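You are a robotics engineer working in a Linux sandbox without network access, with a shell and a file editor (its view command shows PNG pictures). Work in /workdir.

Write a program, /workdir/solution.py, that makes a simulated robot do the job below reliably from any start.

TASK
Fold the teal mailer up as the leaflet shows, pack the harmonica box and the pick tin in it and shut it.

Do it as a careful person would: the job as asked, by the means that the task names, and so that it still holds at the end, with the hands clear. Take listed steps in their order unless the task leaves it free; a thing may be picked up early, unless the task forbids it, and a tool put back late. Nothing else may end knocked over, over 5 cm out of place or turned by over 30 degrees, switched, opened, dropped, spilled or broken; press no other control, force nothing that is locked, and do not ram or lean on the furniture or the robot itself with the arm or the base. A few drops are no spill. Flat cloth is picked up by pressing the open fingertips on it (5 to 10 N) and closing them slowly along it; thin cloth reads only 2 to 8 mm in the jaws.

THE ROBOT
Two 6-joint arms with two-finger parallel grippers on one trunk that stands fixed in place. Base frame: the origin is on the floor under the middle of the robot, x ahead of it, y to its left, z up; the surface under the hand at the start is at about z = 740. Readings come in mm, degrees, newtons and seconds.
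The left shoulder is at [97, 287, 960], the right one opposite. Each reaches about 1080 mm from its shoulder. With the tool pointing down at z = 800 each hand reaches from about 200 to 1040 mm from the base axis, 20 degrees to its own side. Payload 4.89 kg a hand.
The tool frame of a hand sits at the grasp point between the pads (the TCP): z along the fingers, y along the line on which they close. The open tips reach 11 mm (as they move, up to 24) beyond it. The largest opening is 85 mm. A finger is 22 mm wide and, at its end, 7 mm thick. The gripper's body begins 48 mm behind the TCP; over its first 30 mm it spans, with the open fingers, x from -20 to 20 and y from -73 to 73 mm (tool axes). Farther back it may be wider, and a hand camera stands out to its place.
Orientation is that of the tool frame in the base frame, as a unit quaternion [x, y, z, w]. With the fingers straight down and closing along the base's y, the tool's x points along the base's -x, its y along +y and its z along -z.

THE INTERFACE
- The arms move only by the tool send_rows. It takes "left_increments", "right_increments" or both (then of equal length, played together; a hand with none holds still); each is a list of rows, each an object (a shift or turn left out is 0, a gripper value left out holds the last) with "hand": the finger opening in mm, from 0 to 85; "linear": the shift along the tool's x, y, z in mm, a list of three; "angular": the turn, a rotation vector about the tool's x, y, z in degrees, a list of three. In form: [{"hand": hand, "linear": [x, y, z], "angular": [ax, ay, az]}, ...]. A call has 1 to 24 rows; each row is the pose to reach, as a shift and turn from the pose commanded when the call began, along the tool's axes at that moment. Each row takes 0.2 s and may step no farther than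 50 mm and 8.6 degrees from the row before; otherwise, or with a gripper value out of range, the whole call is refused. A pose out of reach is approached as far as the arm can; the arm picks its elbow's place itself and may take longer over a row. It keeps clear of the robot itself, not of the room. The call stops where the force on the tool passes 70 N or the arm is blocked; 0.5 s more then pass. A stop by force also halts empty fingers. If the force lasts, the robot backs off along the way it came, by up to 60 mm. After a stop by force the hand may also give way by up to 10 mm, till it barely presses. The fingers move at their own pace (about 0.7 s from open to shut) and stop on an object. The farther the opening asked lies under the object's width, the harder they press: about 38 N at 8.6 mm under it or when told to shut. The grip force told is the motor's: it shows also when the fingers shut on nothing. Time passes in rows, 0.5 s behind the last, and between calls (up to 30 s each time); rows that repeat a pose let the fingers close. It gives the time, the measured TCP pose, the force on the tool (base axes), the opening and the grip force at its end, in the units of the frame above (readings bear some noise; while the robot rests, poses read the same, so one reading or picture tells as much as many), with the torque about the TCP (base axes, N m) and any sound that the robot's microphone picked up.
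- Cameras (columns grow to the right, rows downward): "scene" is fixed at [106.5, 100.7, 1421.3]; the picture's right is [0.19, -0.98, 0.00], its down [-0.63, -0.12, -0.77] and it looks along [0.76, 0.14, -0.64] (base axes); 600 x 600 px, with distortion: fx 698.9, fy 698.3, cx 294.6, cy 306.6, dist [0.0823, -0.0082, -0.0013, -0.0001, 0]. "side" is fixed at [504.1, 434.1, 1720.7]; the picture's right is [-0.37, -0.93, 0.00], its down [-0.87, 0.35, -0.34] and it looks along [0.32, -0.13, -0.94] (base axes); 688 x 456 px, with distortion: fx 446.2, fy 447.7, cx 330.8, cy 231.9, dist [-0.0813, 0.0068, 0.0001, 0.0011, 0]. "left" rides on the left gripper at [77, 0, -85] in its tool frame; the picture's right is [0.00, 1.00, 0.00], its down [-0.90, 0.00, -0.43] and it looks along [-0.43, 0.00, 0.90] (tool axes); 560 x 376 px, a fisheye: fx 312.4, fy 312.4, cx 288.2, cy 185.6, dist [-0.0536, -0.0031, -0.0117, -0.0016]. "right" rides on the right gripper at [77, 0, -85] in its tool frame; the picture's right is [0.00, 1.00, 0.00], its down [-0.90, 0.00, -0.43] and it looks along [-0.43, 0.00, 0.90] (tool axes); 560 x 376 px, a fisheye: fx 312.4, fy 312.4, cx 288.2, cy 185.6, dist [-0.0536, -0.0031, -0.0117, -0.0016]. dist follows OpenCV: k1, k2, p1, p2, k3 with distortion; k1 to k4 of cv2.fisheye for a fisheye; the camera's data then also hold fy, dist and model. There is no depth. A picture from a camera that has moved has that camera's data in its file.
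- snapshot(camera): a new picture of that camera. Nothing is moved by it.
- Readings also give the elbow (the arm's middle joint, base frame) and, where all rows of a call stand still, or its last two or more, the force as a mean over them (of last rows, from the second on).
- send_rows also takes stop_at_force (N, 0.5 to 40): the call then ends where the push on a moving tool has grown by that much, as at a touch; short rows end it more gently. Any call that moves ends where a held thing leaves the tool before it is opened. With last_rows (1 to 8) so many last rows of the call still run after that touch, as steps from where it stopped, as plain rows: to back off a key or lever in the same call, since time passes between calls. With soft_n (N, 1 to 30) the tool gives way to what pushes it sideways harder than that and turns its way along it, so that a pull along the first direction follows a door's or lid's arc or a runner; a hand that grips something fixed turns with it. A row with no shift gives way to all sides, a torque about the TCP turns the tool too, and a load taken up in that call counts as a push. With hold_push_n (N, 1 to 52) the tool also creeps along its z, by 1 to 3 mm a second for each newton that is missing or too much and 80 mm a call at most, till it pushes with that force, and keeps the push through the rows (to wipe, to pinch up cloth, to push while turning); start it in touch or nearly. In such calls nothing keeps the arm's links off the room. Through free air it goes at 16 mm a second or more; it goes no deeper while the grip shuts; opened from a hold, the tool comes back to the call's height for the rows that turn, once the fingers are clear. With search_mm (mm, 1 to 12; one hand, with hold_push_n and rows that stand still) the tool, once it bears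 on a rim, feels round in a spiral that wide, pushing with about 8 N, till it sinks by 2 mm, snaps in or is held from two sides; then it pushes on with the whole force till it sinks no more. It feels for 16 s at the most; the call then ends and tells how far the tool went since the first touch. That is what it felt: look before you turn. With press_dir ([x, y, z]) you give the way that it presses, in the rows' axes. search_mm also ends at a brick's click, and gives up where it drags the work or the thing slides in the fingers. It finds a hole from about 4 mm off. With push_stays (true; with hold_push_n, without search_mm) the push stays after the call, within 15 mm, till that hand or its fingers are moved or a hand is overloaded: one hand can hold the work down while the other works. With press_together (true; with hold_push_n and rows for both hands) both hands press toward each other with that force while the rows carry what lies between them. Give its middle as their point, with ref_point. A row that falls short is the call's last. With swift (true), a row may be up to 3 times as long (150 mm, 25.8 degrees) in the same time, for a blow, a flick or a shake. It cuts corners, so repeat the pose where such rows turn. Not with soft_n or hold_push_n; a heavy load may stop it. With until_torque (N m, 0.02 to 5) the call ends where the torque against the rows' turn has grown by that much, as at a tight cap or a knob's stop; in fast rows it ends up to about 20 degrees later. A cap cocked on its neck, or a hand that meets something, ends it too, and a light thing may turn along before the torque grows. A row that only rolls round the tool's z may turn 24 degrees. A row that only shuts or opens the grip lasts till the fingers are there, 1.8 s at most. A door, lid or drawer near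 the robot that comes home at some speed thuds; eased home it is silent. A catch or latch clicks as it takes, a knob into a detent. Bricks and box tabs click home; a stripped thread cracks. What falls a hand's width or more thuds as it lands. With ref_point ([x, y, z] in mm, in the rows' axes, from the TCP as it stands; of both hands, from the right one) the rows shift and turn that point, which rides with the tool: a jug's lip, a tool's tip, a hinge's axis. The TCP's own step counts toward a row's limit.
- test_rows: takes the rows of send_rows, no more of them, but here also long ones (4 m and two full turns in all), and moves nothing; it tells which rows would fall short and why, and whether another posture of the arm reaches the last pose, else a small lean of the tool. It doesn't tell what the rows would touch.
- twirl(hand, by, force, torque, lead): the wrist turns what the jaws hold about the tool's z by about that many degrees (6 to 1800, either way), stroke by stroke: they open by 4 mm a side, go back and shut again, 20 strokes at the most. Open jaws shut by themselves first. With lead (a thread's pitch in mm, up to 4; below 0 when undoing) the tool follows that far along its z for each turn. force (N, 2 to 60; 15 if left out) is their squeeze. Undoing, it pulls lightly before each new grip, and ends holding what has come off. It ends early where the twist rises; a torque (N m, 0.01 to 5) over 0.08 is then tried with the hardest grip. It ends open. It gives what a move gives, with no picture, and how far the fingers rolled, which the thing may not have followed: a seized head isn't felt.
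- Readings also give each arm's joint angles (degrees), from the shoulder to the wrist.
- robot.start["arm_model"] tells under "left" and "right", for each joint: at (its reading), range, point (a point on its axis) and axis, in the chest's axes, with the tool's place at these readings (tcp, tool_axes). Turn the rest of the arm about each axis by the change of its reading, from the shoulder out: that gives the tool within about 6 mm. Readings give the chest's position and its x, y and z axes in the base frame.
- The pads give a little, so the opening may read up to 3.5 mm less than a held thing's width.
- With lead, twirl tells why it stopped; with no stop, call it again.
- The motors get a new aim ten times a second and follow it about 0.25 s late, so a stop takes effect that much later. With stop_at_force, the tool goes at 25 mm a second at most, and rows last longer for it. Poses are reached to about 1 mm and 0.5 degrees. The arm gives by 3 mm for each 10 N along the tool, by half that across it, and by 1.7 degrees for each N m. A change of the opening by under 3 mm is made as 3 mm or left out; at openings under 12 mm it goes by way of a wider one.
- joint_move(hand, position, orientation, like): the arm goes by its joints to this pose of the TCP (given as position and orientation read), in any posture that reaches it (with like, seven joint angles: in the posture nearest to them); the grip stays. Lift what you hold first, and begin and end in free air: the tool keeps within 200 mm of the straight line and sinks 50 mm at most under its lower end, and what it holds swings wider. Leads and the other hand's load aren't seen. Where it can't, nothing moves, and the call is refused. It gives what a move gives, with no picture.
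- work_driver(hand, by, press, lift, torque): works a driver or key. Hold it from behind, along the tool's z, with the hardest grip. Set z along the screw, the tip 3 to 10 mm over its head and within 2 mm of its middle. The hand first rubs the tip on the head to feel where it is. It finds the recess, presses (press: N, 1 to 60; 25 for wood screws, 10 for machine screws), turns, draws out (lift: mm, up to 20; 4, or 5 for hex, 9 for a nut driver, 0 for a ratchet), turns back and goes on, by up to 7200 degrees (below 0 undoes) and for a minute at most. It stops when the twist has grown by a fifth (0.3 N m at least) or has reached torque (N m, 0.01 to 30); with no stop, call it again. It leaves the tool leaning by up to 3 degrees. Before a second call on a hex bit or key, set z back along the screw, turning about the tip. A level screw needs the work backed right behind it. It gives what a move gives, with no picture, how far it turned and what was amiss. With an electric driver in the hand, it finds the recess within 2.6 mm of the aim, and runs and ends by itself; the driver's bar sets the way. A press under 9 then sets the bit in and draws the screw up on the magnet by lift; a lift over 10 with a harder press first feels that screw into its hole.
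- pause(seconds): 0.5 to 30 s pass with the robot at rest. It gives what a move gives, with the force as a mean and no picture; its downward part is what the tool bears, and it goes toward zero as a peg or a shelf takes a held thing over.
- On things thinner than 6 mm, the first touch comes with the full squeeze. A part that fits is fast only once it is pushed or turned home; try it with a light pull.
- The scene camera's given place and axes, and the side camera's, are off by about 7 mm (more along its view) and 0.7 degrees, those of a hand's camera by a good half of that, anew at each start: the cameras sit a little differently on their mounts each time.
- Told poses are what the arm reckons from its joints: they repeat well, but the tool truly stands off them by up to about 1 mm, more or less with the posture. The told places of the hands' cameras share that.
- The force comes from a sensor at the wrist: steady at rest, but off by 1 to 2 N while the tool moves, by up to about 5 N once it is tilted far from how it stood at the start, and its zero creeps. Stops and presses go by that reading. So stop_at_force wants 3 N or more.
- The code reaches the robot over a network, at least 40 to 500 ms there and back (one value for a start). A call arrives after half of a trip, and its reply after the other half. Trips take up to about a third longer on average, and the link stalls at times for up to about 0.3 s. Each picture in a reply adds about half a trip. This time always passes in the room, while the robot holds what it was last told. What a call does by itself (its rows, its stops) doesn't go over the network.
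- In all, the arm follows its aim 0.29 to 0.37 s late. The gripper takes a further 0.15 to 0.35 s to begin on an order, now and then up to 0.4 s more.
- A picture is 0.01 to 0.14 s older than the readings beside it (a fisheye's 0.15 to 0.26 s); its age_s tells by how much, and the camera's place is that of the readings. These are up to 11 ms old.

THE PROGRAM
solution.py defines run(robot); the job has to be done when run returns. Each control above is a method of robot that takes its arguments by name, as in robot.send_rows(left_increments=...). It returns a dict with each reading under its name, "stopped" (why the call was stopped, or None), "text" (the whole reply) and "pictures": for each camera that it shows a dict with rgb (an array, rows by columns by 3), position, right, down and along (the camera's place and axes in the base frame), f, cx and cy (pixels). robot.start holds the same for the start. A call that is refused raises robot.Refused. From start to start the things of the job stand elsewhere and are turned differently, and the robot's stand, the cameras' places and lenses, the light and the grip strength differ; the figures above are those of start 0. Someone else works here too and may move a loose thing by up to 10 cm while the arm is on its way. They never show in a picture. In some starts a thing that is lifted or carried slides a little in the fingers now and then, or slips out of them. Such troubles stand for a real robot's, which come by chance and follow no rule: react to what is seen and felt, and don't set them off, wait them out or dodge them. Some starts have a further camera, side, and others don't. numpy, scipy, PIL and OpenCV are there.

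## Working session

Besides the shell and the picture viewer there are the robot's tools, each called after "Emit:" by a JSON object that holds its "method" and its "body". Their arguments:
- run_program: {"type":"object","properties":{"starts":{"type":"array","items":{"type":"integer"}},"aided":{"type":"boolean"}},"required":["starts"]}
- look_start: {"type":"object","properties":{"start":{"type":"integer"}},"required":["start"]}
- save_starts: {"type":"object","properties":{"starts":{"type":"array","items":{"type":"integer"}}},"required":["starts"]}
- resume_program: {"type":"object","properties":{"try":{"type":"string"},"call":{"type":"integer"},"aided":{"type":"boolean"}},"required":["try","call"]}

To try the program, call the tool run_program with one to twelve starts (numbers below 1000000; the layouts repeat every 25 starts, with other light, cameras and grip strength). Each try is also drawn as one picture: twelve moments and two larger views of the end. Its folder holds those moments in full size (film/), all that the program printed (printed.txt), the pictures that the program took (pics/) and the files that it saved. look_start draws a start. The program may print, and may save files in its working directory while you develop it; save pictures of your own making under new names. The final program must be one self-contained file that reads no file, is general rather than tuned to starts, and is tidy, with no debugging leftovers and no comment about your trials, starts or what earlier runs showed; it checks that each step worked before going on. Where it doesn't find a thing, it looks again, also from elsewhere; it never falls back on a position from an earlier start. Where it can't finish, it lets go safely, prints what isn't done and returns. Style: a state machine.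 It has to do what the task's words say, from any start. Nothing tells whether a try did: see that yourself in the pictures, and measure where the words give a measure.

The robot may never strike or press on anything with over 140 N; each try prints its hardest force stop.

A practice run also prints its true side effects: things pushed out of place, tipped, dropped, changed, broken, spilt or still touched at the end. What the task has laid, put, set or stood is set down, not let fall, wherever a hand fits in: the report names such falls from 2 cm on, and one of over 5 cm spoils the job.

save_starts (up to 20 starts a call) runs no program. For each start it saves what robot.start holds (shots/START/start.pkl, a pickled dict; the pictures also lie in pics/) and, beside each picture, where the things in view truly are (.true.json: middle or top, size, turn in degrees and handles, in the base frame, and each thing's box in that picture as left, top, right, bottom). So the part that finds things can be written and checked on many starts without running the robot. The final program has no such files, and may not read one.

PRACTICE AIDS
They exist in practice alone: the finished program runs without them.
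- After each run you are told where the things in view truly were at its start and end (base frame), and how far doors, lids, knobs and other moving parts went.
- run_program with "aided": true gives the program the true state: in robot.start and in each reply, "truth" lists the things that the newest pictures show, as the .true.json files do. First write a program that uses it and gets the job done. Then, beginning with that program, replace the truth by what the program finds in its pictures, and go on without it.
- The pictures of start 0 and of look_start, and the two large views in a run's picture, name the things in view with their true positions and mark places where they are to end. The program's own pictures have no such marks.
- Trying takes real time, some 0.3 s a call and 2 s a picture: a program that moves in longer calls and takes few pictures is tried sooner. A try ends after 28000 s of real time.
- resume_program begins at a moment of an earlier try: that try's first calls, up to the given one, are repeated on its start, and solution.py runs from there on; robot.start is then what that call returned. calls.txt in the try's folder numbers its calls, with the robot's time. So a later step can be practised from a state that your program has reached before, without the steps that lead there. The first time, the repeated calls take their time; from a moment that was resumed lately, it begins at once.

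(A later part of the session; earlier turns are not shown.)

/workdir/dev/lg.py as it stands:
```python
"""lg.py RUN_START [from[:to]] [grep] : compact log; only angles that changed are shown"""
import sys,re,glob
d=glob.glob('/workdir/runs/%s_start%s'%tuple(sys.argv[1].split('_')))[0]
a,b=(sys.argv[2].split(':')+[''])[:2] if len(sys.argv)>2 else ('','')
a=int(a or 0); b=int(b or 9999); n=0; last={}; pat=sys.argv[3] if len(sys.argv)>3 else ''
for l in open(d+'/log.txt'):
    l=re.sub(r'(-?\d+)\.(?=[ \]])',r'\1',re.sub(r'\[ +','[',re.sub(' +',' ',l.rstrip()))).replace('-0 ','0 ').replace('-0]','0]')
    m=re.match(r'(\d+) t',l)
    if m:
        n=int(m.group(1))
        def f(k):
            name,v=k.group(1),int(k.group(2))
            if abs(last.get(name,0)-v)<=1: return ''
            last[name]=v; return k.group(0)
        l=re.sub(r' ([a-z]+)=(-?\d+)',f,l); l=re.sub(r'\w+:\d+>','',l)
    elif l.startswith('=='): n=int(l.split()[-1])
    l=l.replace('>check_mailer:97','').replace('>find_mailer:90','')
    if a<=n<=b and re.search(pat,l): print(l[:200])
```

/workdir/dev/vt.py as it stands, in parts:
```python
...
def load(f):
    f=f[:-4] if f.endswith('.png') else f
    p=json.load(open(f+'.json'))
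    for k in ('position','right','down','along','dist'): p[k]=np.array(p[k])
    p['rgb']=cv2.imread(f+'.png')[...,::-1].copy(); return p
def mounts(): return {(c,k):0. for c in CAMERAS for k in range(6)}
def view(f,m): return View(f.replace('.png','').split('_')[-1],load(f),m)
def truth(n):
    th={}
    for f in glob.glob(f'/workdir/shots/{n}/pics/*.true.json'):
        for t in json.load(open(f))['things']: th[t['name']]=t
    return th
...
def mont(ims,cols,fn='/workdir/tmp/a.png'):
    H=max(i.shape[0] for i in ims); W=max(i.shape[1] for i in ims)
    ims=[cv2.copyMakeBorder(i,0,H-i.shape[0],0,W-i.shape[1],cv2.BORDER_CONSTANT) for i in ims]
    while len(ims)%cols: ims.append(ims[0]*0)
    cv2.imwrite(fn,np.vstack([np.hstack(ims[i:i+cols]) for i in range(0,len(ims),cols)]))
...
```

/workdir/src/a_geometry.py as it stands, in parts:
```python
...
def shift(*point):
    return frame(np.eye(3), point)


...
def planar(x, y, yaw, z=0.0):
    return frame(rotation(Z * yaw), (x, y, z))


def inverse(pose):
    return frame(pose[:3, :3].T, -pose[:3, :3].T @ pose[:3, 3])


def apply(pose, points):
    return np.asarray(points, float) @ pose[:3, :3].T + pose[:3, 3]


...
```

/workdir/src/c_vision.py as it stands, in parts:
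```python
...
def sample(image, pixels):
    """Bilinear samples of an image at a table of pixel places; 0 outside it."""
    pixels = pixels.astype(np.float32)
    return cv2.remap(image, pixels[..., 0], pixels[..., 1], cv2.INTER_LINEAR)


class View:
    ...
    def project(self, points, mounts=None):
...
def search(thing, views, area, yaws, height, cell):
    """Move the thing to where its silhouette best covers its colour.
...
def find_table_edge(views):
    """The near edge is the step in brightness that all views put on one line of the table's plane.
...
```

View /workdir/runs/031_start116/film.png

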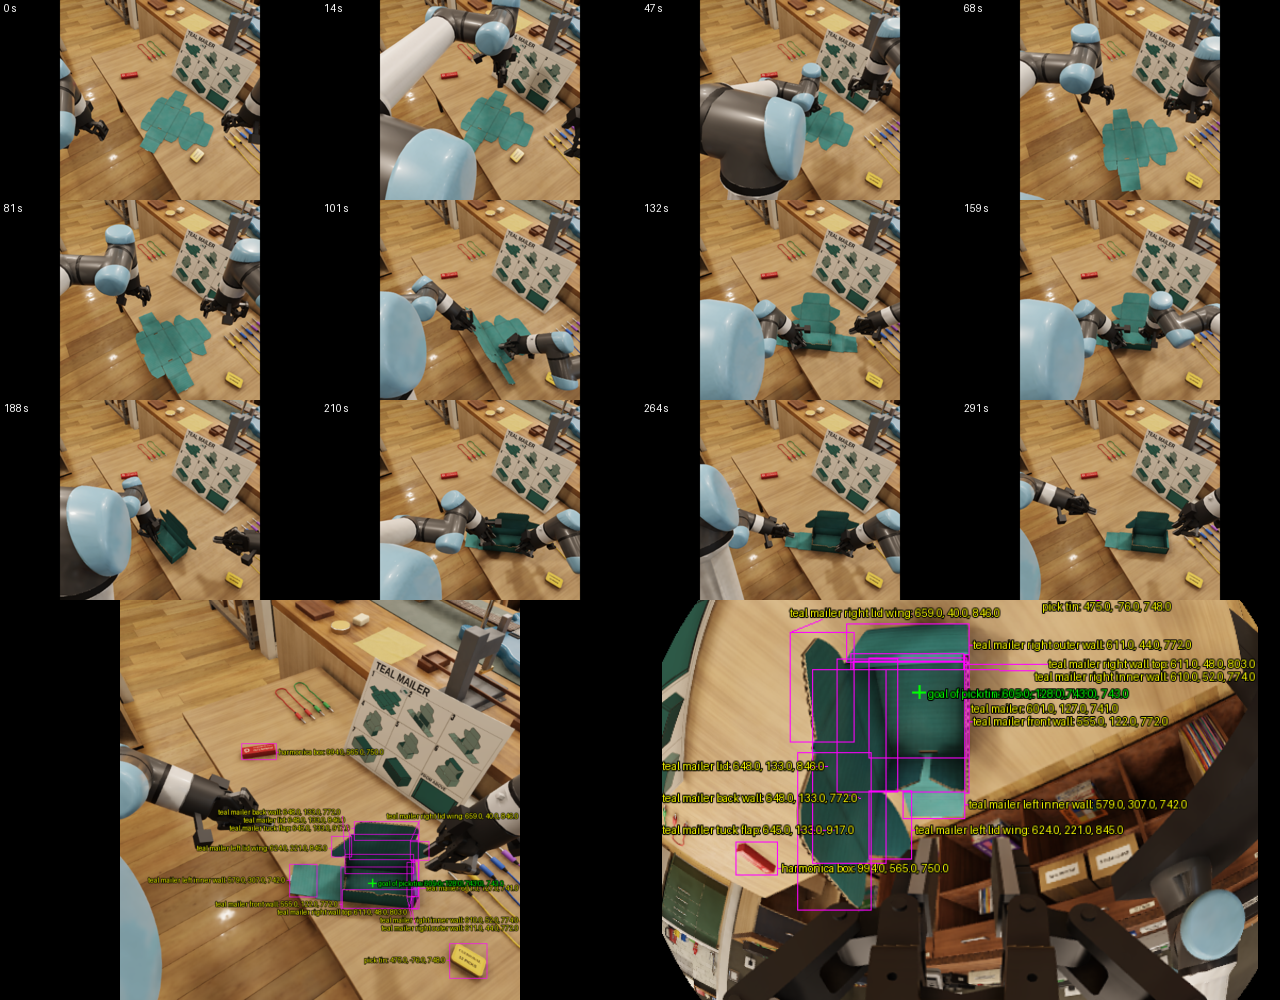

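```bash
cd /workdir && cat dev/se.py tmp/s2.py; python3 dev/lg.py 031_116 108:116 | cut -c1-170
```

```text
"""offline replay of see_mailer: se.py RUN_START[,..] [v] [call]"""
import sys,glob,json,time,pickle
sys.path.insert(0,'/workdir/dev')
exec(''.join(open(f).read() for f in sorted(glob.glob('/workdir/src/*.py'))))
exec(open('/workdir/dev/vt.py').read().split('\n',2)[2])
_TN = {'front': 'front wall', 'back': 'back wall', 'lid': 'lid', 'tuck': 'tuck flap'}
for _s in ('left', 'right'):
    _TN.update({_s + ' front ear': _s + ' front ear', _s + ' back ear': _s + ' back ear', _s + ' wing': _s + ' lid wing',_s + ' outer': _s + ' outer wall', _s + ' top': _s + ' wall top', _s + ' inner': _s + ' inner wall'})
def ab(k): return ''.join(w[0] for w in k.split()) if ' ' in k else k[0:2] if k=='floor' else k[0]
def sees(tag,kind='mailer'):
    d='/workdir/runs/%s_start%s'%tuple(tag.split('_')); f=open(d+'/sees.pkl','rb'); out=[]
    files=sorted(glob.glob(d+'/pics/*.png')); files=[x for x in files if '/000_' not in x]
    calls=[l.split() for l in open(d+'/calls.txt')]; snaps=[int(c[0]) for c in calls if 'snapshot' in ' '.join(c)]
    while True:
        try: pics,name,before,folds,after,mounts,truth,where=pickle.load(f)
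        except EOFError: break
        if (name=='mailer')!=(kind=='mailer'): continue
        out.append(dict(dir=d,pics=pics,name=name,before={'floor':0.,**before} if name=='mailer' else before,folds=folds,after=after,mounts=mounts,truth=truth,where=where,files=files,snaps=snaps))
    return out
def views_of(s):
    fs=[]
    for p in s['pics']:
        own=s['snaps'][-len(s['files']):]; f=s['files'][own.index(int(p[:3]))]; assert f.endswith(p[4:]+'.png')
        fs.append(f)
    return [view(f,s['mounts']) for f in fs]
class Stub(Job):
    def __init__(s,st): s.mailer=Mailer(); s.mailer.state=dict(st); s.holder=None; s.loose={}
def tv(s,k):
    if k=='floor': return s['truth']['teal mailer']['tilt']
    return round(s['truth'].get('teal mailer '+_TN[k],{}).get('now',-999))
def error(j,s):
    m=s['truth']['teal mailer']; F=j.mailer.frames(j.folds)['floor']
    return np.r_[apply(inverse(F),m['centre'])[:2],wrap(m['yaw']-j.folds['yaw'])]
exec(open('/workdir/dev/se.py').read())
ims=[]
for a in sys.argv[1:]:
    tag,c=a.split(':')
    s=[s for s in sees(tag) if int(s['pics'][0][:3])==int(c)][0]
    V=views_of(s); j=Stub({'floor':0,**s['after']})
    for v in V:
        im=over(v,j.mailer,1); p=v.project(apply(j.box,(0,30,40)))
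        if v.camera=='scene':
            x,y=np.clip(p,(150,100),(450,500)).astype(int); im=cv2.resize(im[y-100:y+100,x-150:x+150],(560,376))
        ims.append(im)
mont(ims,3)
== fold_ears side -1 call 108
109 t216 fold_ears:362 box[-1 -1 2] y0 t0 L[-1 -2 2] R[0 0 1] w0.0/2.7
110 t221 fold_ears:365 box[-1 -1 2] y0 t0 L[0 -2 2] R[0 0 0] w0.0/2.7 lfe=85
111 t227 fold_ears:365 box[-1 -1 2] y0 t0 L[0 -2 2] R[0 0 1] w0.0/2.7
 see fold_ears:368>check_mailer:104 True 0.98 err[-1 1] y-0.7 moved 1.7 lfe=-1/85 lbe=87/0 0.3s
!! SETBACK an ear still sticks out
115 t232 let_go:201 box[-1 -1 2] y0 t0 L[-1 -2 2] R[0 1 1] w0.0/2.7 lbe=88
== fold_ears side -1 call 115
116 t234 fold_ears:362 box[-1 -1 2] y0 t0 L[-1 -2 2] R[0 0 0] w0.0/2.7
```

```bash
cd /workdir && python3 tmp/s2.py 031_116:112 031_101:$(python3 - <<'E'
import re
L=open('/workdir/runs/031_start101/log.txt').read().split('== fold_ears side -1 call ')[1]
print(int(L.split()[0])+4)
E
)
```

```text
(no output)
```

View /workdir/tmp/a.png

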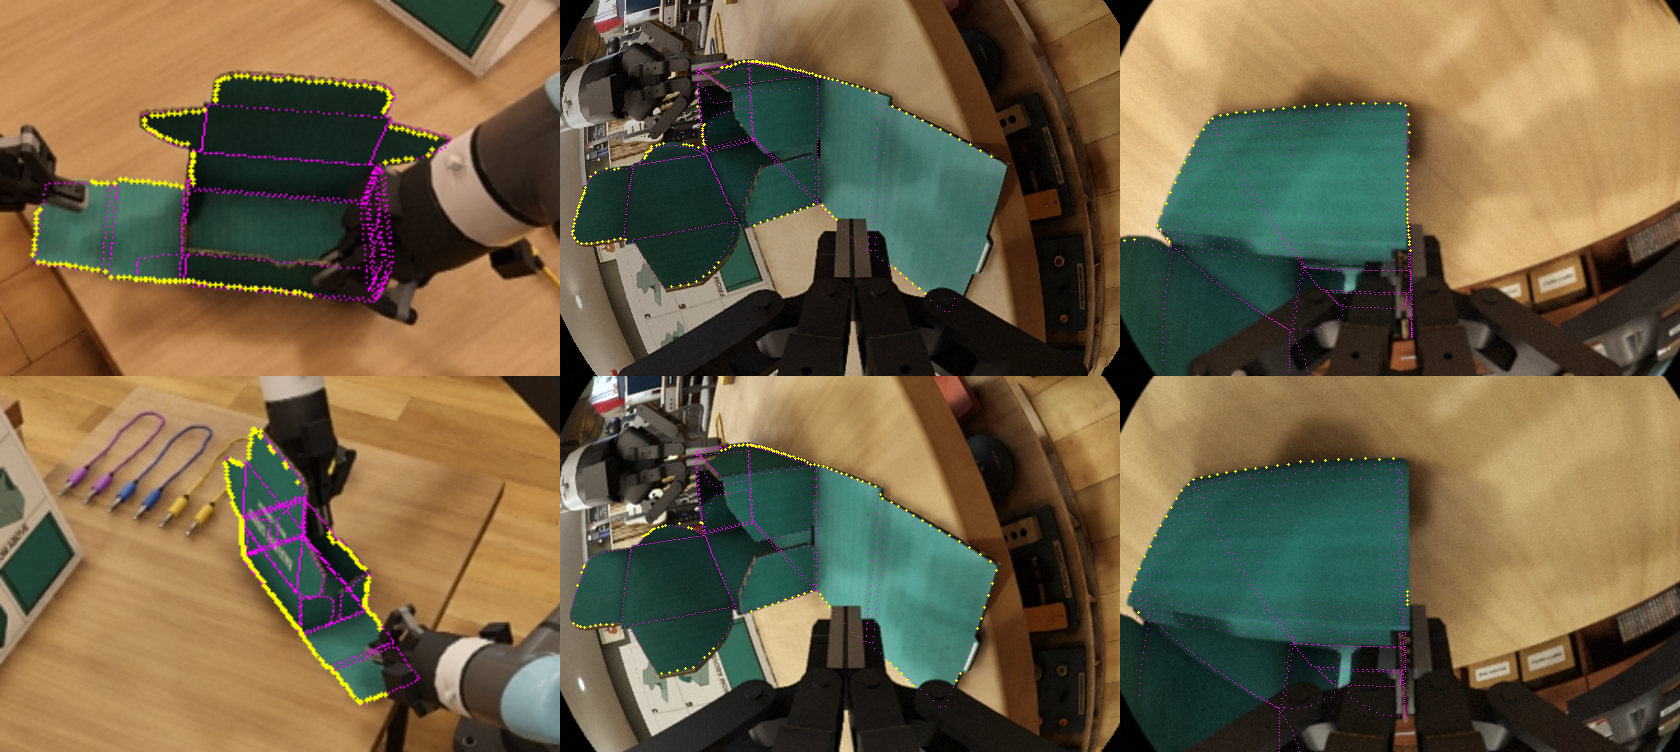

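```bash
cd /workdir && python3 dev/lg.py 031_116 115:140 'lw=|==' | cut -c1-170; echo; python3 dev/lg.py 031_109 60:135 | grep -v '^ see' | cut -c1-175 | head -60
```

```text
== fold_ears side -1 call 115
== fold_ears side -1 call 122
== fold_ears side -1 call 129
138 t291 let_go:201 box[-1 -1 1] y0 t0 L[-1 -2 2] R[-1 0 0] w0.0/22.7 lw=36

60 t96 fold_ears:362 box[-1 2 2] y0 t0 L[-2 0 7] R[-1 -1 1] w3.3/0.0
61 t101 fold_ears:365 box[-1 2 2] y0 t0 L[0 0 6] R[-1 -1 1] w3.3/0.0 rfe=90
62 t106 fold_ears:365 box[-1 1 2] y0 t0 L[-1 -1 7] R[-2 -1 1] w3.0/0.0 rbe=64
== raise_side side 1 call 65
66 t109 raise_side:386 box[4 3 1] y0 t0 L[-1 -1 4] R[-1 0 0] w3.0/0.0 f=47
67 t112 raise_side:388 box[5 2 2] y0 t0 L[2 -1 8] R[0 -1 1] w3.3/0.0 f=59 b=36 rbe=90 ro=90 rt=6 ri=5
68 t114 raise_side:390 box[5 2 1] y0 t0 L[1 1 10] R[0 -1 2] w3.3/0.0 f=89
== roll_side side 1 call 71
72 t119 roll_side:403 box[5 2 1] y0 t0 L[-1 0 10] R[0 0 0] w3.3/0.0 rbe=78 ro=77 rt=74 ri=24
73 t120 roll_side:408 box[5 2 1] y0 t0 L[0 -1 10] R[0 0 0] w3.3/34.0
74 t122 roll_side:409 box[3 3 2] y0 t0 L[-3 -1 3] R[1 0 7] w3.3/33.7 rfe=92 rt=92 ri=12 stopped in row 6 (right hand): the force on the tool passed
!! SETBACK a move ended early (stopped in row 6 (right hand): the force on the tool passed its limit at 85 N (the readings are from after the stop); the commanded pose is now 
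75 t124 let_go:194 box[3 3 1] y0 t0 L[0 -1 0] R[1 -2 7] w22.9/33.7 f=86 rfe=90
76 t126 let_go:194 box[11 19 2] y-13 t0 L[0 0 0] R[0 0 1] w22.9/54.4 f=55 rbe=76 ro=75 rt=83 ri=20
77 t128 let_go:201 box[10 20 1] y-14 t0 L[0 0 -1] R[0 0 0] w22.9/54.4 f=52
78 t130 let_go:201 box[10 20 2] y-14 t0 L[0 0 0] R[0 0 0] w22.9/54.4 rbe=64 ro=50 rt=53 ri=12
== review_side side 1 call 78
79 t134 hover:69 box[10 20 2] y-14 t0 L[0 0 0] R[0 0 0] w84.7/85.1
83 t142 hold_at:169 box[1 1 2] y0 t0 L[1 0 0] R[0 0 0] w35.9/85.1
84 t143 pinch_front:159 box[0 0 1] y0 t0 L[1 0 2] R[0 0 0] w3.3/85.1
85 t148 hold_at:179 box[1 -19 1] y14 t0 L[1 1 3] R[0 0 1] w3.3/85.1 f=90
89 t153 review_side:443 box[0 0 2] y0 t0 L[-2 -3 8] R[-1 0 1] w3.0/0.0
== raise_side side 1 call 92
93 t158 raise_side:380 box[0 0 2] y0 t0 L[-1 1 1] R[-1 -1 1] w3.0/0.0 b=38 rbe=89 ro=89
== roll_side side 1 call 96
97 t162 roll_side:403 box[-4 2 4] y1 t1 L[-16 -3 3] R[16 3 -4] w3.3/0.0 rfe=152 rbe=92 ro=92 rt=81 ri=8
98 t164 roll_side:407 box[0 0 3] y0 t1 L[-2 -1 4] R[-2 -1 2] w3.0/0.0 rfe=90 rbe=64 ro=52 rt=53
99 t165 roll_side:408 box[0 0 3] y0 t1 L[-1 -1 4] R[-2 -1 2] w3.0/34.0
100 t168 roll_side:409 box[0 0 2] y0 t1 L[0 0 3] R[1 0 3] w3.0/34.4 rbe=89 ro=90 rt=99 ri=52
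101 t170 roll_side:411 box[0 0 3] y0 t1 L[-4 -1 4] R[5 0 1] w3.0/11.1 rt=69 ri=109
102 t171 roll_side:412 box[-1 0 3] y0 t1 L[-2 -1 1] R[2 1 0] w3.0/11.1 stopped in row 1 (right hand): the held thing left the tool;
103 t172 roll_side:412 box[2 1 5] y0 t2 L[-2 0 3] R[2 0 -4] w3.0/10.7
104 t174 roll_side:413 box[1 1 5] y0 t2 L[-4 -1 4] R[2 0 1] w3.0/9.6
105 t174 roll_side:416 box[0 1 2] y0 t1 L[-2 1 1] R[3 -1 1] w3.0/9.2 rt=71
106 t176 roll_side:417 box[1 0 3] y0 t1 L[0 -1 1] R[-1 0 1] w3.0/19.6 rt=77 ri=102
107 t177 roll_side:418 box[1 0 3] y0 t1 L[0 0 1] R[0 1 1] w3.0/19.6
== press_tab side 1 call 107
108 t180 press_tab:424 box[1 0 3] y0 t1 L[0 0 1] R[-1 0 0] w3.0/0.0
109 t182 press_tab:426 box[1 0 3] y0 t1 L[0 0 0] R[0 0 0] w3.0/0.0 rt=84 ri=95 click
110 t184 press_tab:430 box[2 0 3] y0 t1 L[0 0 1] R[-2 0 0] w3.0/0.0
== raise_back side 1 call 113
114 t187 hold_at:179 box[-23 -26 3] y-47 t1 L[0 0 0] R[-2 0 0] w3.0/0.0
118 t191 raise_back:455 box[1 0 3] y0 t1 L[0 0 0] R[0 -1 0] w3.0/0.0
119 t197 raise_back:456 box[1 0 3] y0 t1 L[0 -1 0] R[-2 -1 0] w3.0/0.0 b=77 l=9
120 t198 raise_back:456 box[1 0 3] y0 t1 L[0 0 0] R[-1 -1 0] w3.0/0.0
!! SETBACK the back wall does not stay up
124 t200 let_go:201 box[1 0 3] y0 t1 L[0 0 0] R[0 -1 0] w3.0/0.0
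== raise_back side 1 call 124
125 t203 raise_back:455 box[1 0 3] y0 t1 L[1 1 1] R[-1 -1 1] w3.0/0.0
126 t207 raise_back:456 box[1 0 3] y0 t1 L[0 0 0] R[-1 -1 1] w3.0/0.0 b=88
== change_hands side 1 call 129
130 t210 change_hands:467 box[7 0 3] y0 t1 L[-1 0 0] R[-1 -1 0] w3.0/0.0
131 t213 hold_at:179 box[64 91 3] y47 t1 L[0 0 0] R[-1 -1 0] w3.0/0.0
135 t219 change_hands:470 box[4 0 3] y0 t1 L[0 0 0] R[-2 -1 1] w3.0/24.8
```

```bash
cd /workdir && python3 dev/lg.py 031_107 0:200 '==|!!' | head -12 | tr '\n' ';'; echo; python3 - <<'E'
import re,glob
# true offset (believed frame) and vision error at the check after raise_side, and after roll
for d in sorted(glob.glob('/workdir/runs/03[01]_start*')):
    L=open(d+'/log.txt').read().split('\n'); out=[]
    for i,l in enumerate(L):
        if l.startswith('  see raise_side'):
            prev=[x for x in L[:i] if re.match(r'\d+ t',x)][-1]; nxt=[x for x in L[i:] if re.match(r'\d+ t',x)][0]
            g=lambda x:[int(float(v)) for v in re.search(r'box\[(.*?)\]',x).group(1).split()][:2]+[int(re.search(r'\] y(-?\d+)',x).group(1))]
            e=re.search(r'err\[(.*?)\]',l).group(1).split()
            out.append('%s e%s,%s ->%s'%(g(prev),e[0],e[1],g(nxt)))
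    print(d[14:],' | '.join(out))
E
```

```text
== survey side 1 call 0;== park_tin side 1 call 9;== lay_at_edge side 1 call 20;== crease_back side 1 call 42;== fold_ears side 1 call 55;== raise_side side 1 call 65;!! SETBACK the mailer has shifted in the fingers;== review_side side 1 call 74;== fold_ears side 1 call 88;== raise_side side 1 call 94;== roll_side side 1 call 100;== press_tab side 1 call 109;
030_start0 [0, 2, 0] e1.8,-1.3 ->[-2, 1, 1] | [0, 1, 0] e0.6,-0.7 ->[-1, 1, 0]
030_start15 [0, 2, 0] e-0.2,0.3 ->[-2, 1, 1] | [1, 1, 0] e0.1,0.7 ->[0, 1, 0]
030_start17 [-1, 2, 0] e0.7,0.2 ->[-1, 2, 0] | [0, 1, 0] e2.4,-0.5 ->[-1, 2, 0] | [-2, 1, 0] e-0.9,1.4 ->[-2, 1, 0]
030_start23 [0, 2, 0] e1.,-1.2 ->[-1, 2, 1] | [0, 0, 0] e0.5,0. ->[-1, 0, 0]
030_start29 [0, 1, 0] e2.6,-2.2 ->[-1, 1, 0] | [1, -1, 0] e1.,-0.2 ->[1, -1, 0]
030_start35 [3, 1, 0] e2.8,-1.5 ->[2, 1, 1] | [3, 0, 0] e0.6,1.5 ->[3, 0, 0]
030_start6 [0, 1, 0] e-0.2,-4.3 ->[-1, 1, 0] | [1, 0, 0] e0.5,-0.3 ->[1, 0, 0]
030_start8 [0, 1, 0] e1.7,0. ->[-1, 1, 0] | [-1, 0, 0] e0.3,0. ->[-1, 0, 0]
031_start101 [1, 1, 0] e1.2,-2.9 ->[0, 1, 0] | [0, 1, 0] e1.3,-0.4 ->[0, 1, 0]
031_start103 [0, 1, 0] e2.1,-1.8 ->[-1, 1, 0] | [-1, 0, 0] e0.9,0.2 ->[0, 0, 0]
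031_start105 [-1, 1, 0] e2.6,0.6 ->[-2, 1, 0] | [-1, 0, 0] e-0.1,0.3 ->[-1, 0, 0]
031_start107 [-18, 30, 1] e0.9,0.1 ->[2, -6, -1] | [1, 3, 0] e2.6,-1.1 ->[-1, 3, 0] | [-1, 0, 0] e1.2,0. ->[-1, 0, 0]
031_start109 [5, 2, 0] e3.5,-2.8 ->[5, 2, 0] | [0, 0, 0] e2.7,1.3 ->[-4, 2, 1] | [4, 0, 0] e1.6,0.5 ->[4, 0, 0]
031_start111 [0, 1, 0] e1.,-0.2 ->[-1, 1, 0] | [0, 0, 0] e0.8,-0.7 ->[0, 0, 0]
031_start112 [-2, 1, 0] e1.7,-0.8 ->[1, 1, 0] | [3, 0, 0] e0.6,1.2 ->[3, 0, 0]
031_start114 [2, 2, 0] e1.2,-3. ->[1, 1, 0] | [2, 1, 0] e1.3,-0.7 ->[2, 1, 0]
031_start116 [-1, 2, 0] e0.8,1.6 ->[-1, 2, 0]
031_start118 [0, 1, 0] e1.1,-1.7 ->[-2, 0, 0] | [-1, 0, 0] e0.9,-1.1 ->[-1, 0, 0]
031_start119 [-1, 2, 1] e2.4,-1.7 ->[-2, 1, 1] | [1, 0, 0] e1.9,-1.3 ->[1, 0, 0]
031_start120 [-2, 0, 0] e0.2,-2. ->[-2, 0, 0] | [-1, 0, 0] e-0.3,0.4 ->[-1, 0, 0]
```

```bash
cd /workdir && n=$(grep -n 'fold_wings side' runs/031_start112/log.txt | head -1 | sed 's/.*call //'); python3 dev/lg.py 031_112 $((n-14)):$((n+32)) | cut -c1-175
```

```text
138 t279 press_tab:430 box[1 -1 2] y0 t0 L[0 0 0] R[0 0 0] w0.0/2.7
 see press_tab:431>check_mailer:104 True 1.00 err[0.4 0.6] y0.1 moved 2.7 lo=92/90 lt=84/95 li=96/84 0.3s
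== fold_tuck side -1 call 141
 see fold_tuck:481>check_mailer:104 True 1.00 err[0.4 0.5] y0.2 moved 2.5 l=9/7 t=1/1 0.3s
145 t288 fold_tuck:484 box[2 -1 2] y0 t0 L[0 1 -1] R[1 0 0] w39.9/2.7
146 t290 fold_tuck:485 box[2 -1 2] y0 t0 L[0 1 -1] R[1 0 0] w2.7/2.7 b=90
147 t294 fold_tuck:488 box[2 -1 2] y0 t0 L[0 0 -1] R[1 0 0] w2.7/2.7 l=-25 t=63
148 t296 fold_tuck:490 box[2 -1 2] y0 t0 L[0 0 -1] R[0 0 0] w39.9/2.7 t=58
149 t300 fold_tuck:491 box[2 -1 2] y0 t0 L[-1 2 -2] R[0 0 0] w39.9/2.7
 see fold_tuck:493>check_mailer:104 True 0.99 err[0.3 1 ] y-0.2 moved 3.0 l=-23/-25 t=56/58 0.2s
== fold_wings side -1 call 152
153 t306 roll_wing:502 box[3 0 2] y0 t0 L[-2 1 -1] R[2 1 0] w44.1/3.3 l=-23 lw=143
154 t308 roll_wing:504 box[1 -1 2] y0 t0 L[-2 2 -1] R[1 0 0] w6.9/2.7 l=-25 lw=172
155 t310 fold_wings:514 box[2 -1 2] y0 t1 L[-1 1 -1] R[0 0 0] w6.9/30.0
156 t312 fold_wings:516 box[2 -1 3] y1 t1 L[-1 1 -1] R[2 0 -1] w6.9/44.1
157 t314 roll_wing:502 box[2 -2 3] y1 t1 L[-1 1 -2] R[2 0 0] w6.9/44.1 stopped in row 4 (right hand): the force on the tool passed
!! SETBACK a move ended early (stopped in row 4 (right hand): the force on the tool passed its limit at 70 N (the readings are from after the stop); the commanded pose is now 
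158 t316 let_go:194 box[8 3 4] y-1 t3 L[-1 1 -2] R[2 0 -1] w27.3/44.1 lw=130
159 t318 let_go:194 box[9 5 4] y-1 t3 L[-1 1 -2] R[2 0 0] w27.3/63.9
160 t320 let_go:201 box[10 7 1] y-2 t0 L[-1 2 -2] R[3 0 -1] w27.3/63.9 lw=102
161 t322 let_go:201 box[10 7 1] y-2 t0 L[-1 2 -1] R[2 0 -1] w27.3/63.9
== fold_wings side -1 call 161
162 t327 hover:69 box[10 7 1] y-2 t0 L[0 1 0] R[-1 1 0] w85.2/84.9
 see hold_at:167>find_mailer:97 True 0.99 err[-0.3 1.1] y-0.3 moved 11.5 l=-21/-24 t=54/57 lw=101/102 rw=0/0 0.3s
166 t335 hold_at:169 box[0 1 1] y0 t0 L[-1 1 0] R[0 0 0] w85.2/36.3
167 t337 pinch_front:159 box[0 0 2] y0 t0 L[0 0 0] R[1 0 0] w85.2/2.7
168 t340 fold_wings:512 box[0 0 2] y0 t0 L[-1 1 -1] R[1 0 0] w85.2/2.7
169 t344 roll_wing:502 box[0 0 2] y0 t0 L[-2 1 -1] R[0 0 1] w44.4/2.7 lw=144
170 t346 roll_wing:504 box[-1 -1 2] y0 t0 L[-2 2 2] R[2 -1 1] w6.9/2.7 lw=172
171 t348 fold_wings:514 box[-1 -1 2] y1 t0 L[-2 1 1] R[0 0 0] w6.9/30.0
172 t351 fold_wings:516 box[0 -1 2] y1 t1 L[-1 1 -1] R[2 0 0] w6.9/44.1
173 t355 roll_wing:502 box[0 -1 3] y1 t1 L[-3 2 -1] R[3 -2 -1] w6.9/44.1 rw=141
174 t358 roll_wing:504 box[2 -3 5] y1 t3 L[-1 2 0] R[2 -1 -1] w6.9/6.9 l=-23 rw=172
175 t363 fold_wings:518 box[2 -3 5] y1 t3 L[-1 2 1] R[2 -1 -1] w6.9/6.9
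176 t365 fold_wings:520 box[1 0 3] y0 t2 L[-2 1 -2] R[3 0 -1] w20.1/20.1 lw=148 rw=149
177 t368 fold_wings:520 box[0 1 1] y1 t0 L[-1 2 -2] R[2 0 -2] w44.1/44.1 lw=104 rw=102
178 t369 fold_wings:522 box[0 1 1] y1 t0 L[-1 1 0] R[2 0 0] w44.1/44.1
179 t374 hover:69 box[0 1 1] y1 t0 L[-1 0 0] R[0 0 0] w84.9/85.2
 see fold_wings:524>find_mailer:97 True 0.98 err[-1.1 0.9] y-0.0 moved 0.8 l=-20/-23 t=55/57 lw=103/104 rw=102/102 0.3s
== fetch_item side -1 call 182
```

```bash
cd /workdir && python3 dev/lg.py 031_107 62:88 | cut -c1-150; ls runs/031_start112/film; sed -n 156,159p runs/031_start112/calls.txt; python3 - <<'E'
import glob
from PIL import Image
fs=sorted(glob.glob('/workdir/runs/031_start112/pics/*.png'))
print(len(fs),[f[-13:-4] for f in fs[-9:]])
ims=[Image.open(f).convert('RGB') for f in (fs[-9],fs[-6],fs[-4])]
W=sum(i.width for i in ims); M=Image.new('RGB',(W,600)); x=0
for i in ims: M.paste(i,(x,0)); x+=i.width
M.save('/workdir/tmp/a.png')
E
```

```text
62 t110 fold_ears:365 box[0 1 2] y0 t0 L[-2 0 6] R[-1 0 0] w2.8/0.0 rbe=58
 see fold_ears:368>check_mailer:104 True 0.96 err[0.9 0.2] y-0.4 moved 1.4 rfe=88/89 rbe=67/58 0.2s
== raise_side side 1 call 65
66 t113 raise_side:386 box[-1 3 2] y0 t0 L[-2 -1 6] R[0 0 0] w2.8/0.0 f=47
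67 t117 raise_side:388 box[-18 21 2] y1 t0 L[1 -7 18] R[0 0 0] w5.3/0.0 f=45 b=36
68 t119 raise_side:390 box[-18 30 2] y1 t0 L[0 -7 27] R[0 0 0] w8.5/0.0 f=58
 see raise_side:392>check_mailer:104 True 0.93 err[0.9 0.1] y-0.2 moved 35.3 ro=1/0 0.4s
!! SETBACK the mailer has shifted in the fingers
72 t123 let_go:194 box[2 -6 14] y-1 t16 L[0 0 0] R[0 0 0] w28.8/0.0 f=52
73 t125 let_go:201 box[-13 -25 29] y-4 t36 L[0 0 -1] R[0 0 0] w28.8/0.0 f=50
74 t127 let_go:201 box[-13 -25 29] y-4 t36 L[0 1 0] R[0 -1 -1] w28.8/0.0
== review_side side 1 call 74
75 t131 hover:69 box[-13 -25 29] y-4 t36 L[1 0 0] R[0 0 0] w85.1/84.9
 see hold_at:167>find_mailer:97 True 0.94 err[-0.4 6.2] y-0.3 moved 33.9 f=39/-999 b=38/36 f=41/50 ro=93/0 0.4s
79 t138 hold_at:169 box[0 6 29] y0 t36 L[0 0 1] R[-1 0 -1] w36.3/84.9
80 t139 pinch_front:159 box[0 13 29] y0 t36 L[0 0 1] R[0 0 -1] w2.8/84.9 f=44
81 t144 hold_at:179 box[30 4 1] y3 t0 L[-3 1 8] R[0 0 -1] w2.8/84.9 f=90 b=38
 see hold_at:182>check_mailer:104 True 0.97 err[0.8 0.3] y0.0 moved 2.3 b=37/38 0.3s
85 t149 review_side:443 box[1 0 2] y0 t0 L[1 0 8] R[0 0 0] w2.8/0.0
 see review_side:444>check_mailer:104 True 0.96 err[1.7 0.1] y-0.0 moved 1.3 ro=0/0 0.3s
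== fold_ears side 1 call 88
00_0s.png
01_28s.png
02_55s.png
03_82s.png
04_108s.png
05_144s.png
06_173s.png
07_212s.png
08_266s.png
09_300s.png
10_346s.png
11_376s.png
156 312.1 s send_rows
157 313.8 s send_rows
158 315.6 s send_rows
159 317.6 s send_rows
81 ['178_scene', '/179_left', '180_right', '192_scene', '/193_left', '194_right', '211_scene', '/212_left', '213_right']
```

View /workdir/tmp/a.png

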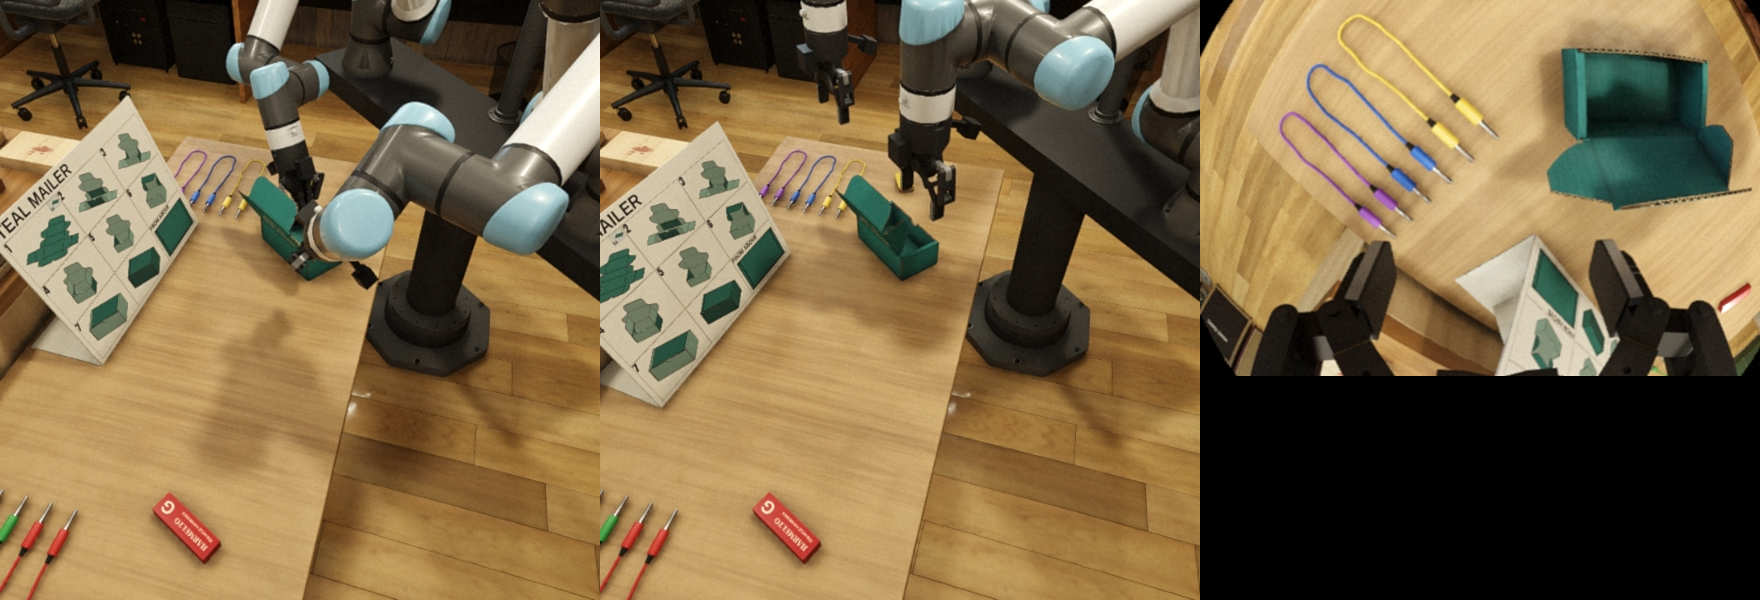

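```bash
cd /workdir && python3 - <<'E'
import glob,json,collections
c=collections.Counter()
for f in glob.glob('/workdir/shots/*/pics/*.true.json'):
    for t in json.load(open(f))['things']: c[t['name']]+=1
print([k for k in c if 'teal' not in k])
E
cat dev/vt.py; ls shots/12/pics
```

```text
['harmonica box', 'pick tin', 'yellow patch plug', 'yellow patch lead', 'blue patch plug', 'blue patch lead', 'purple patch plug', 'purple patch lead']
import sys,glob,json,time
exec(''.join(open(f).read() for f in sorted(glob.glob('/workdir/src/[abc]_*.py'))))
np.set_printoptions(precision=1,suppress=True,linewidth=200)
def load(f):
    f=f[:-4] if f.endswith('.png') else f
    p=json.load(open(f+'.json'))
    for k in ('position','right','down','along','dist'): p[k]=np.array(p[k])
    p['rgb']=cv2.imread(f+'.png')[...,::-1].copy(); return p
def mounts(): return {(c,k):0. for c in CAMERAS for k in range(6)}
def view(f,m): return View(f.replace('.png','').split('_')[-1],load(f),m)
def truth(n):
    th={}
    for f in glob.glob(f'/workdir/shots/{n}/pics/*.true.json'):
        for t in json.load(open(f))['things']: th[t['name']]=t
    return th
def over(v,thing,sc=1,reach=3):
    im=cv2.resize(np.ascontiguousarray(v.lens['rgb'][...,::-1]),None,fx=sc,fy=sc,interpolation=cv2.INTER_CUBIC); F=thing.frames(thing.state)
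    for n,c,o in thing.parts(F,v.pose()[:3,3]):
        for p in v.project(apply(F[n],o[0])): cv2.circle(im,tuple(np.int32((p+.5)*sc-.5+.5).tolist()),0 if sc<2 else 1,(255,0,255),-1)
    for n,P,t,nr in v.edges(thing,thing.state,reach):
        for p in t: cv2.circle(im,tuple(np.int32((p+.5)*sc).tolist()),1,(0,255,255),-1)
    return im
def mont(ims,cols,fn='/workdir/tmp/a.png'):
    H=max(i.shape[0] for i in ims); W=max(i.shape[1] for i in ims)
    ims=[cv2.copyMakeBorder(i,0,H-i.shape[0],0,W-i.shape[1],cv2.BORDER_CONSTANT) for i in ims]
    while len(ims)%cols: ims.append(ims[0]*0)
    cv2.imwrite(fn,np.vstack([np.hstack(ims[i:i+cols]) for i in range(0,len(ims),cols)]))
AREA=(planar(740*.707+330*.707,740*.707-330*.707,-135,TABLE_Z),560,220)
def err(th,t): return vec(th.state['x']-t['centre'][0],th.state['y']-t['centre'][1],wrap(th.state['yaw']-t['yaw'],th.period))
000_left.json
000_left.png
000_left.true.json
000_right.json
000_right.png
000_right.true.json
000_scene.json
000_scene.png
000_scene.true.json
000_side.json
000_side.png
000_side.true.json
```

```bash
cd /workdir && cat > tmp/t.py <<'E'
exec(open('/workdir/dev/vt.py').read())
ims=[]
for n in range(25):
    m=mounts(); th=truth(n)
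    p=[t for f in glob.glob(f'/workdir/shots/{n}/pics/*.true.json') for t in json.load(open(f))['things'] if t['name']=='yellow patch plug']
    v=np.mean([(t['centre'][0]-t['centre'][1])/2**.5 for t in p])
    V=[view(f,m) for f in sorted(glob.glob(f'/workdir/shots/{n}/pics/000_*.png')) if 'side' not in f]
    T,_=find_table_edge(V); edge=apply(inverse(planar(0,0,-135,740)),apply(T,(-600,0,0)))[1]
    edge=min((113,164,213),key=lambda e:abs(e-edge)); T=planar(0,0,-135,740)@shift(0,edge,0)
    xs,ys=np.arange(-380,-740,-1.5),np.arange(260,530,1.5)
    G=np.stack(np.broadcast_arrays(xs[None],ys[:,None],0),-1)
    v=[v for v in V if v.camera=='scene'][0]
    im=np.ascontiguousarray(sample(v.lens['rgb'],v.project(apply(T,G)))[...,::-1])
    for x in (-450,-500,-550,-600): c=int((-380-x)/1.5); im[::3,c]=(255,0,0) if x!=-500 else (0,0,255)
    for y in (300,350,400,450): r=int((y-260)/1.5); im[r,::3]=(255,0,0) if y!=350 else (0,0,255)
    cv2.putText(im,'%d e%d'%(n,edge),(3,14),0,0.5,(0,0,0),2)
    ims.append(cv2.copyMakeBorder(im,0,3,0,3,cv2.BORDER_CONSTANT))
mont(ims,5)
E
python3 tmp/t.py
```

```text
(no output)
```

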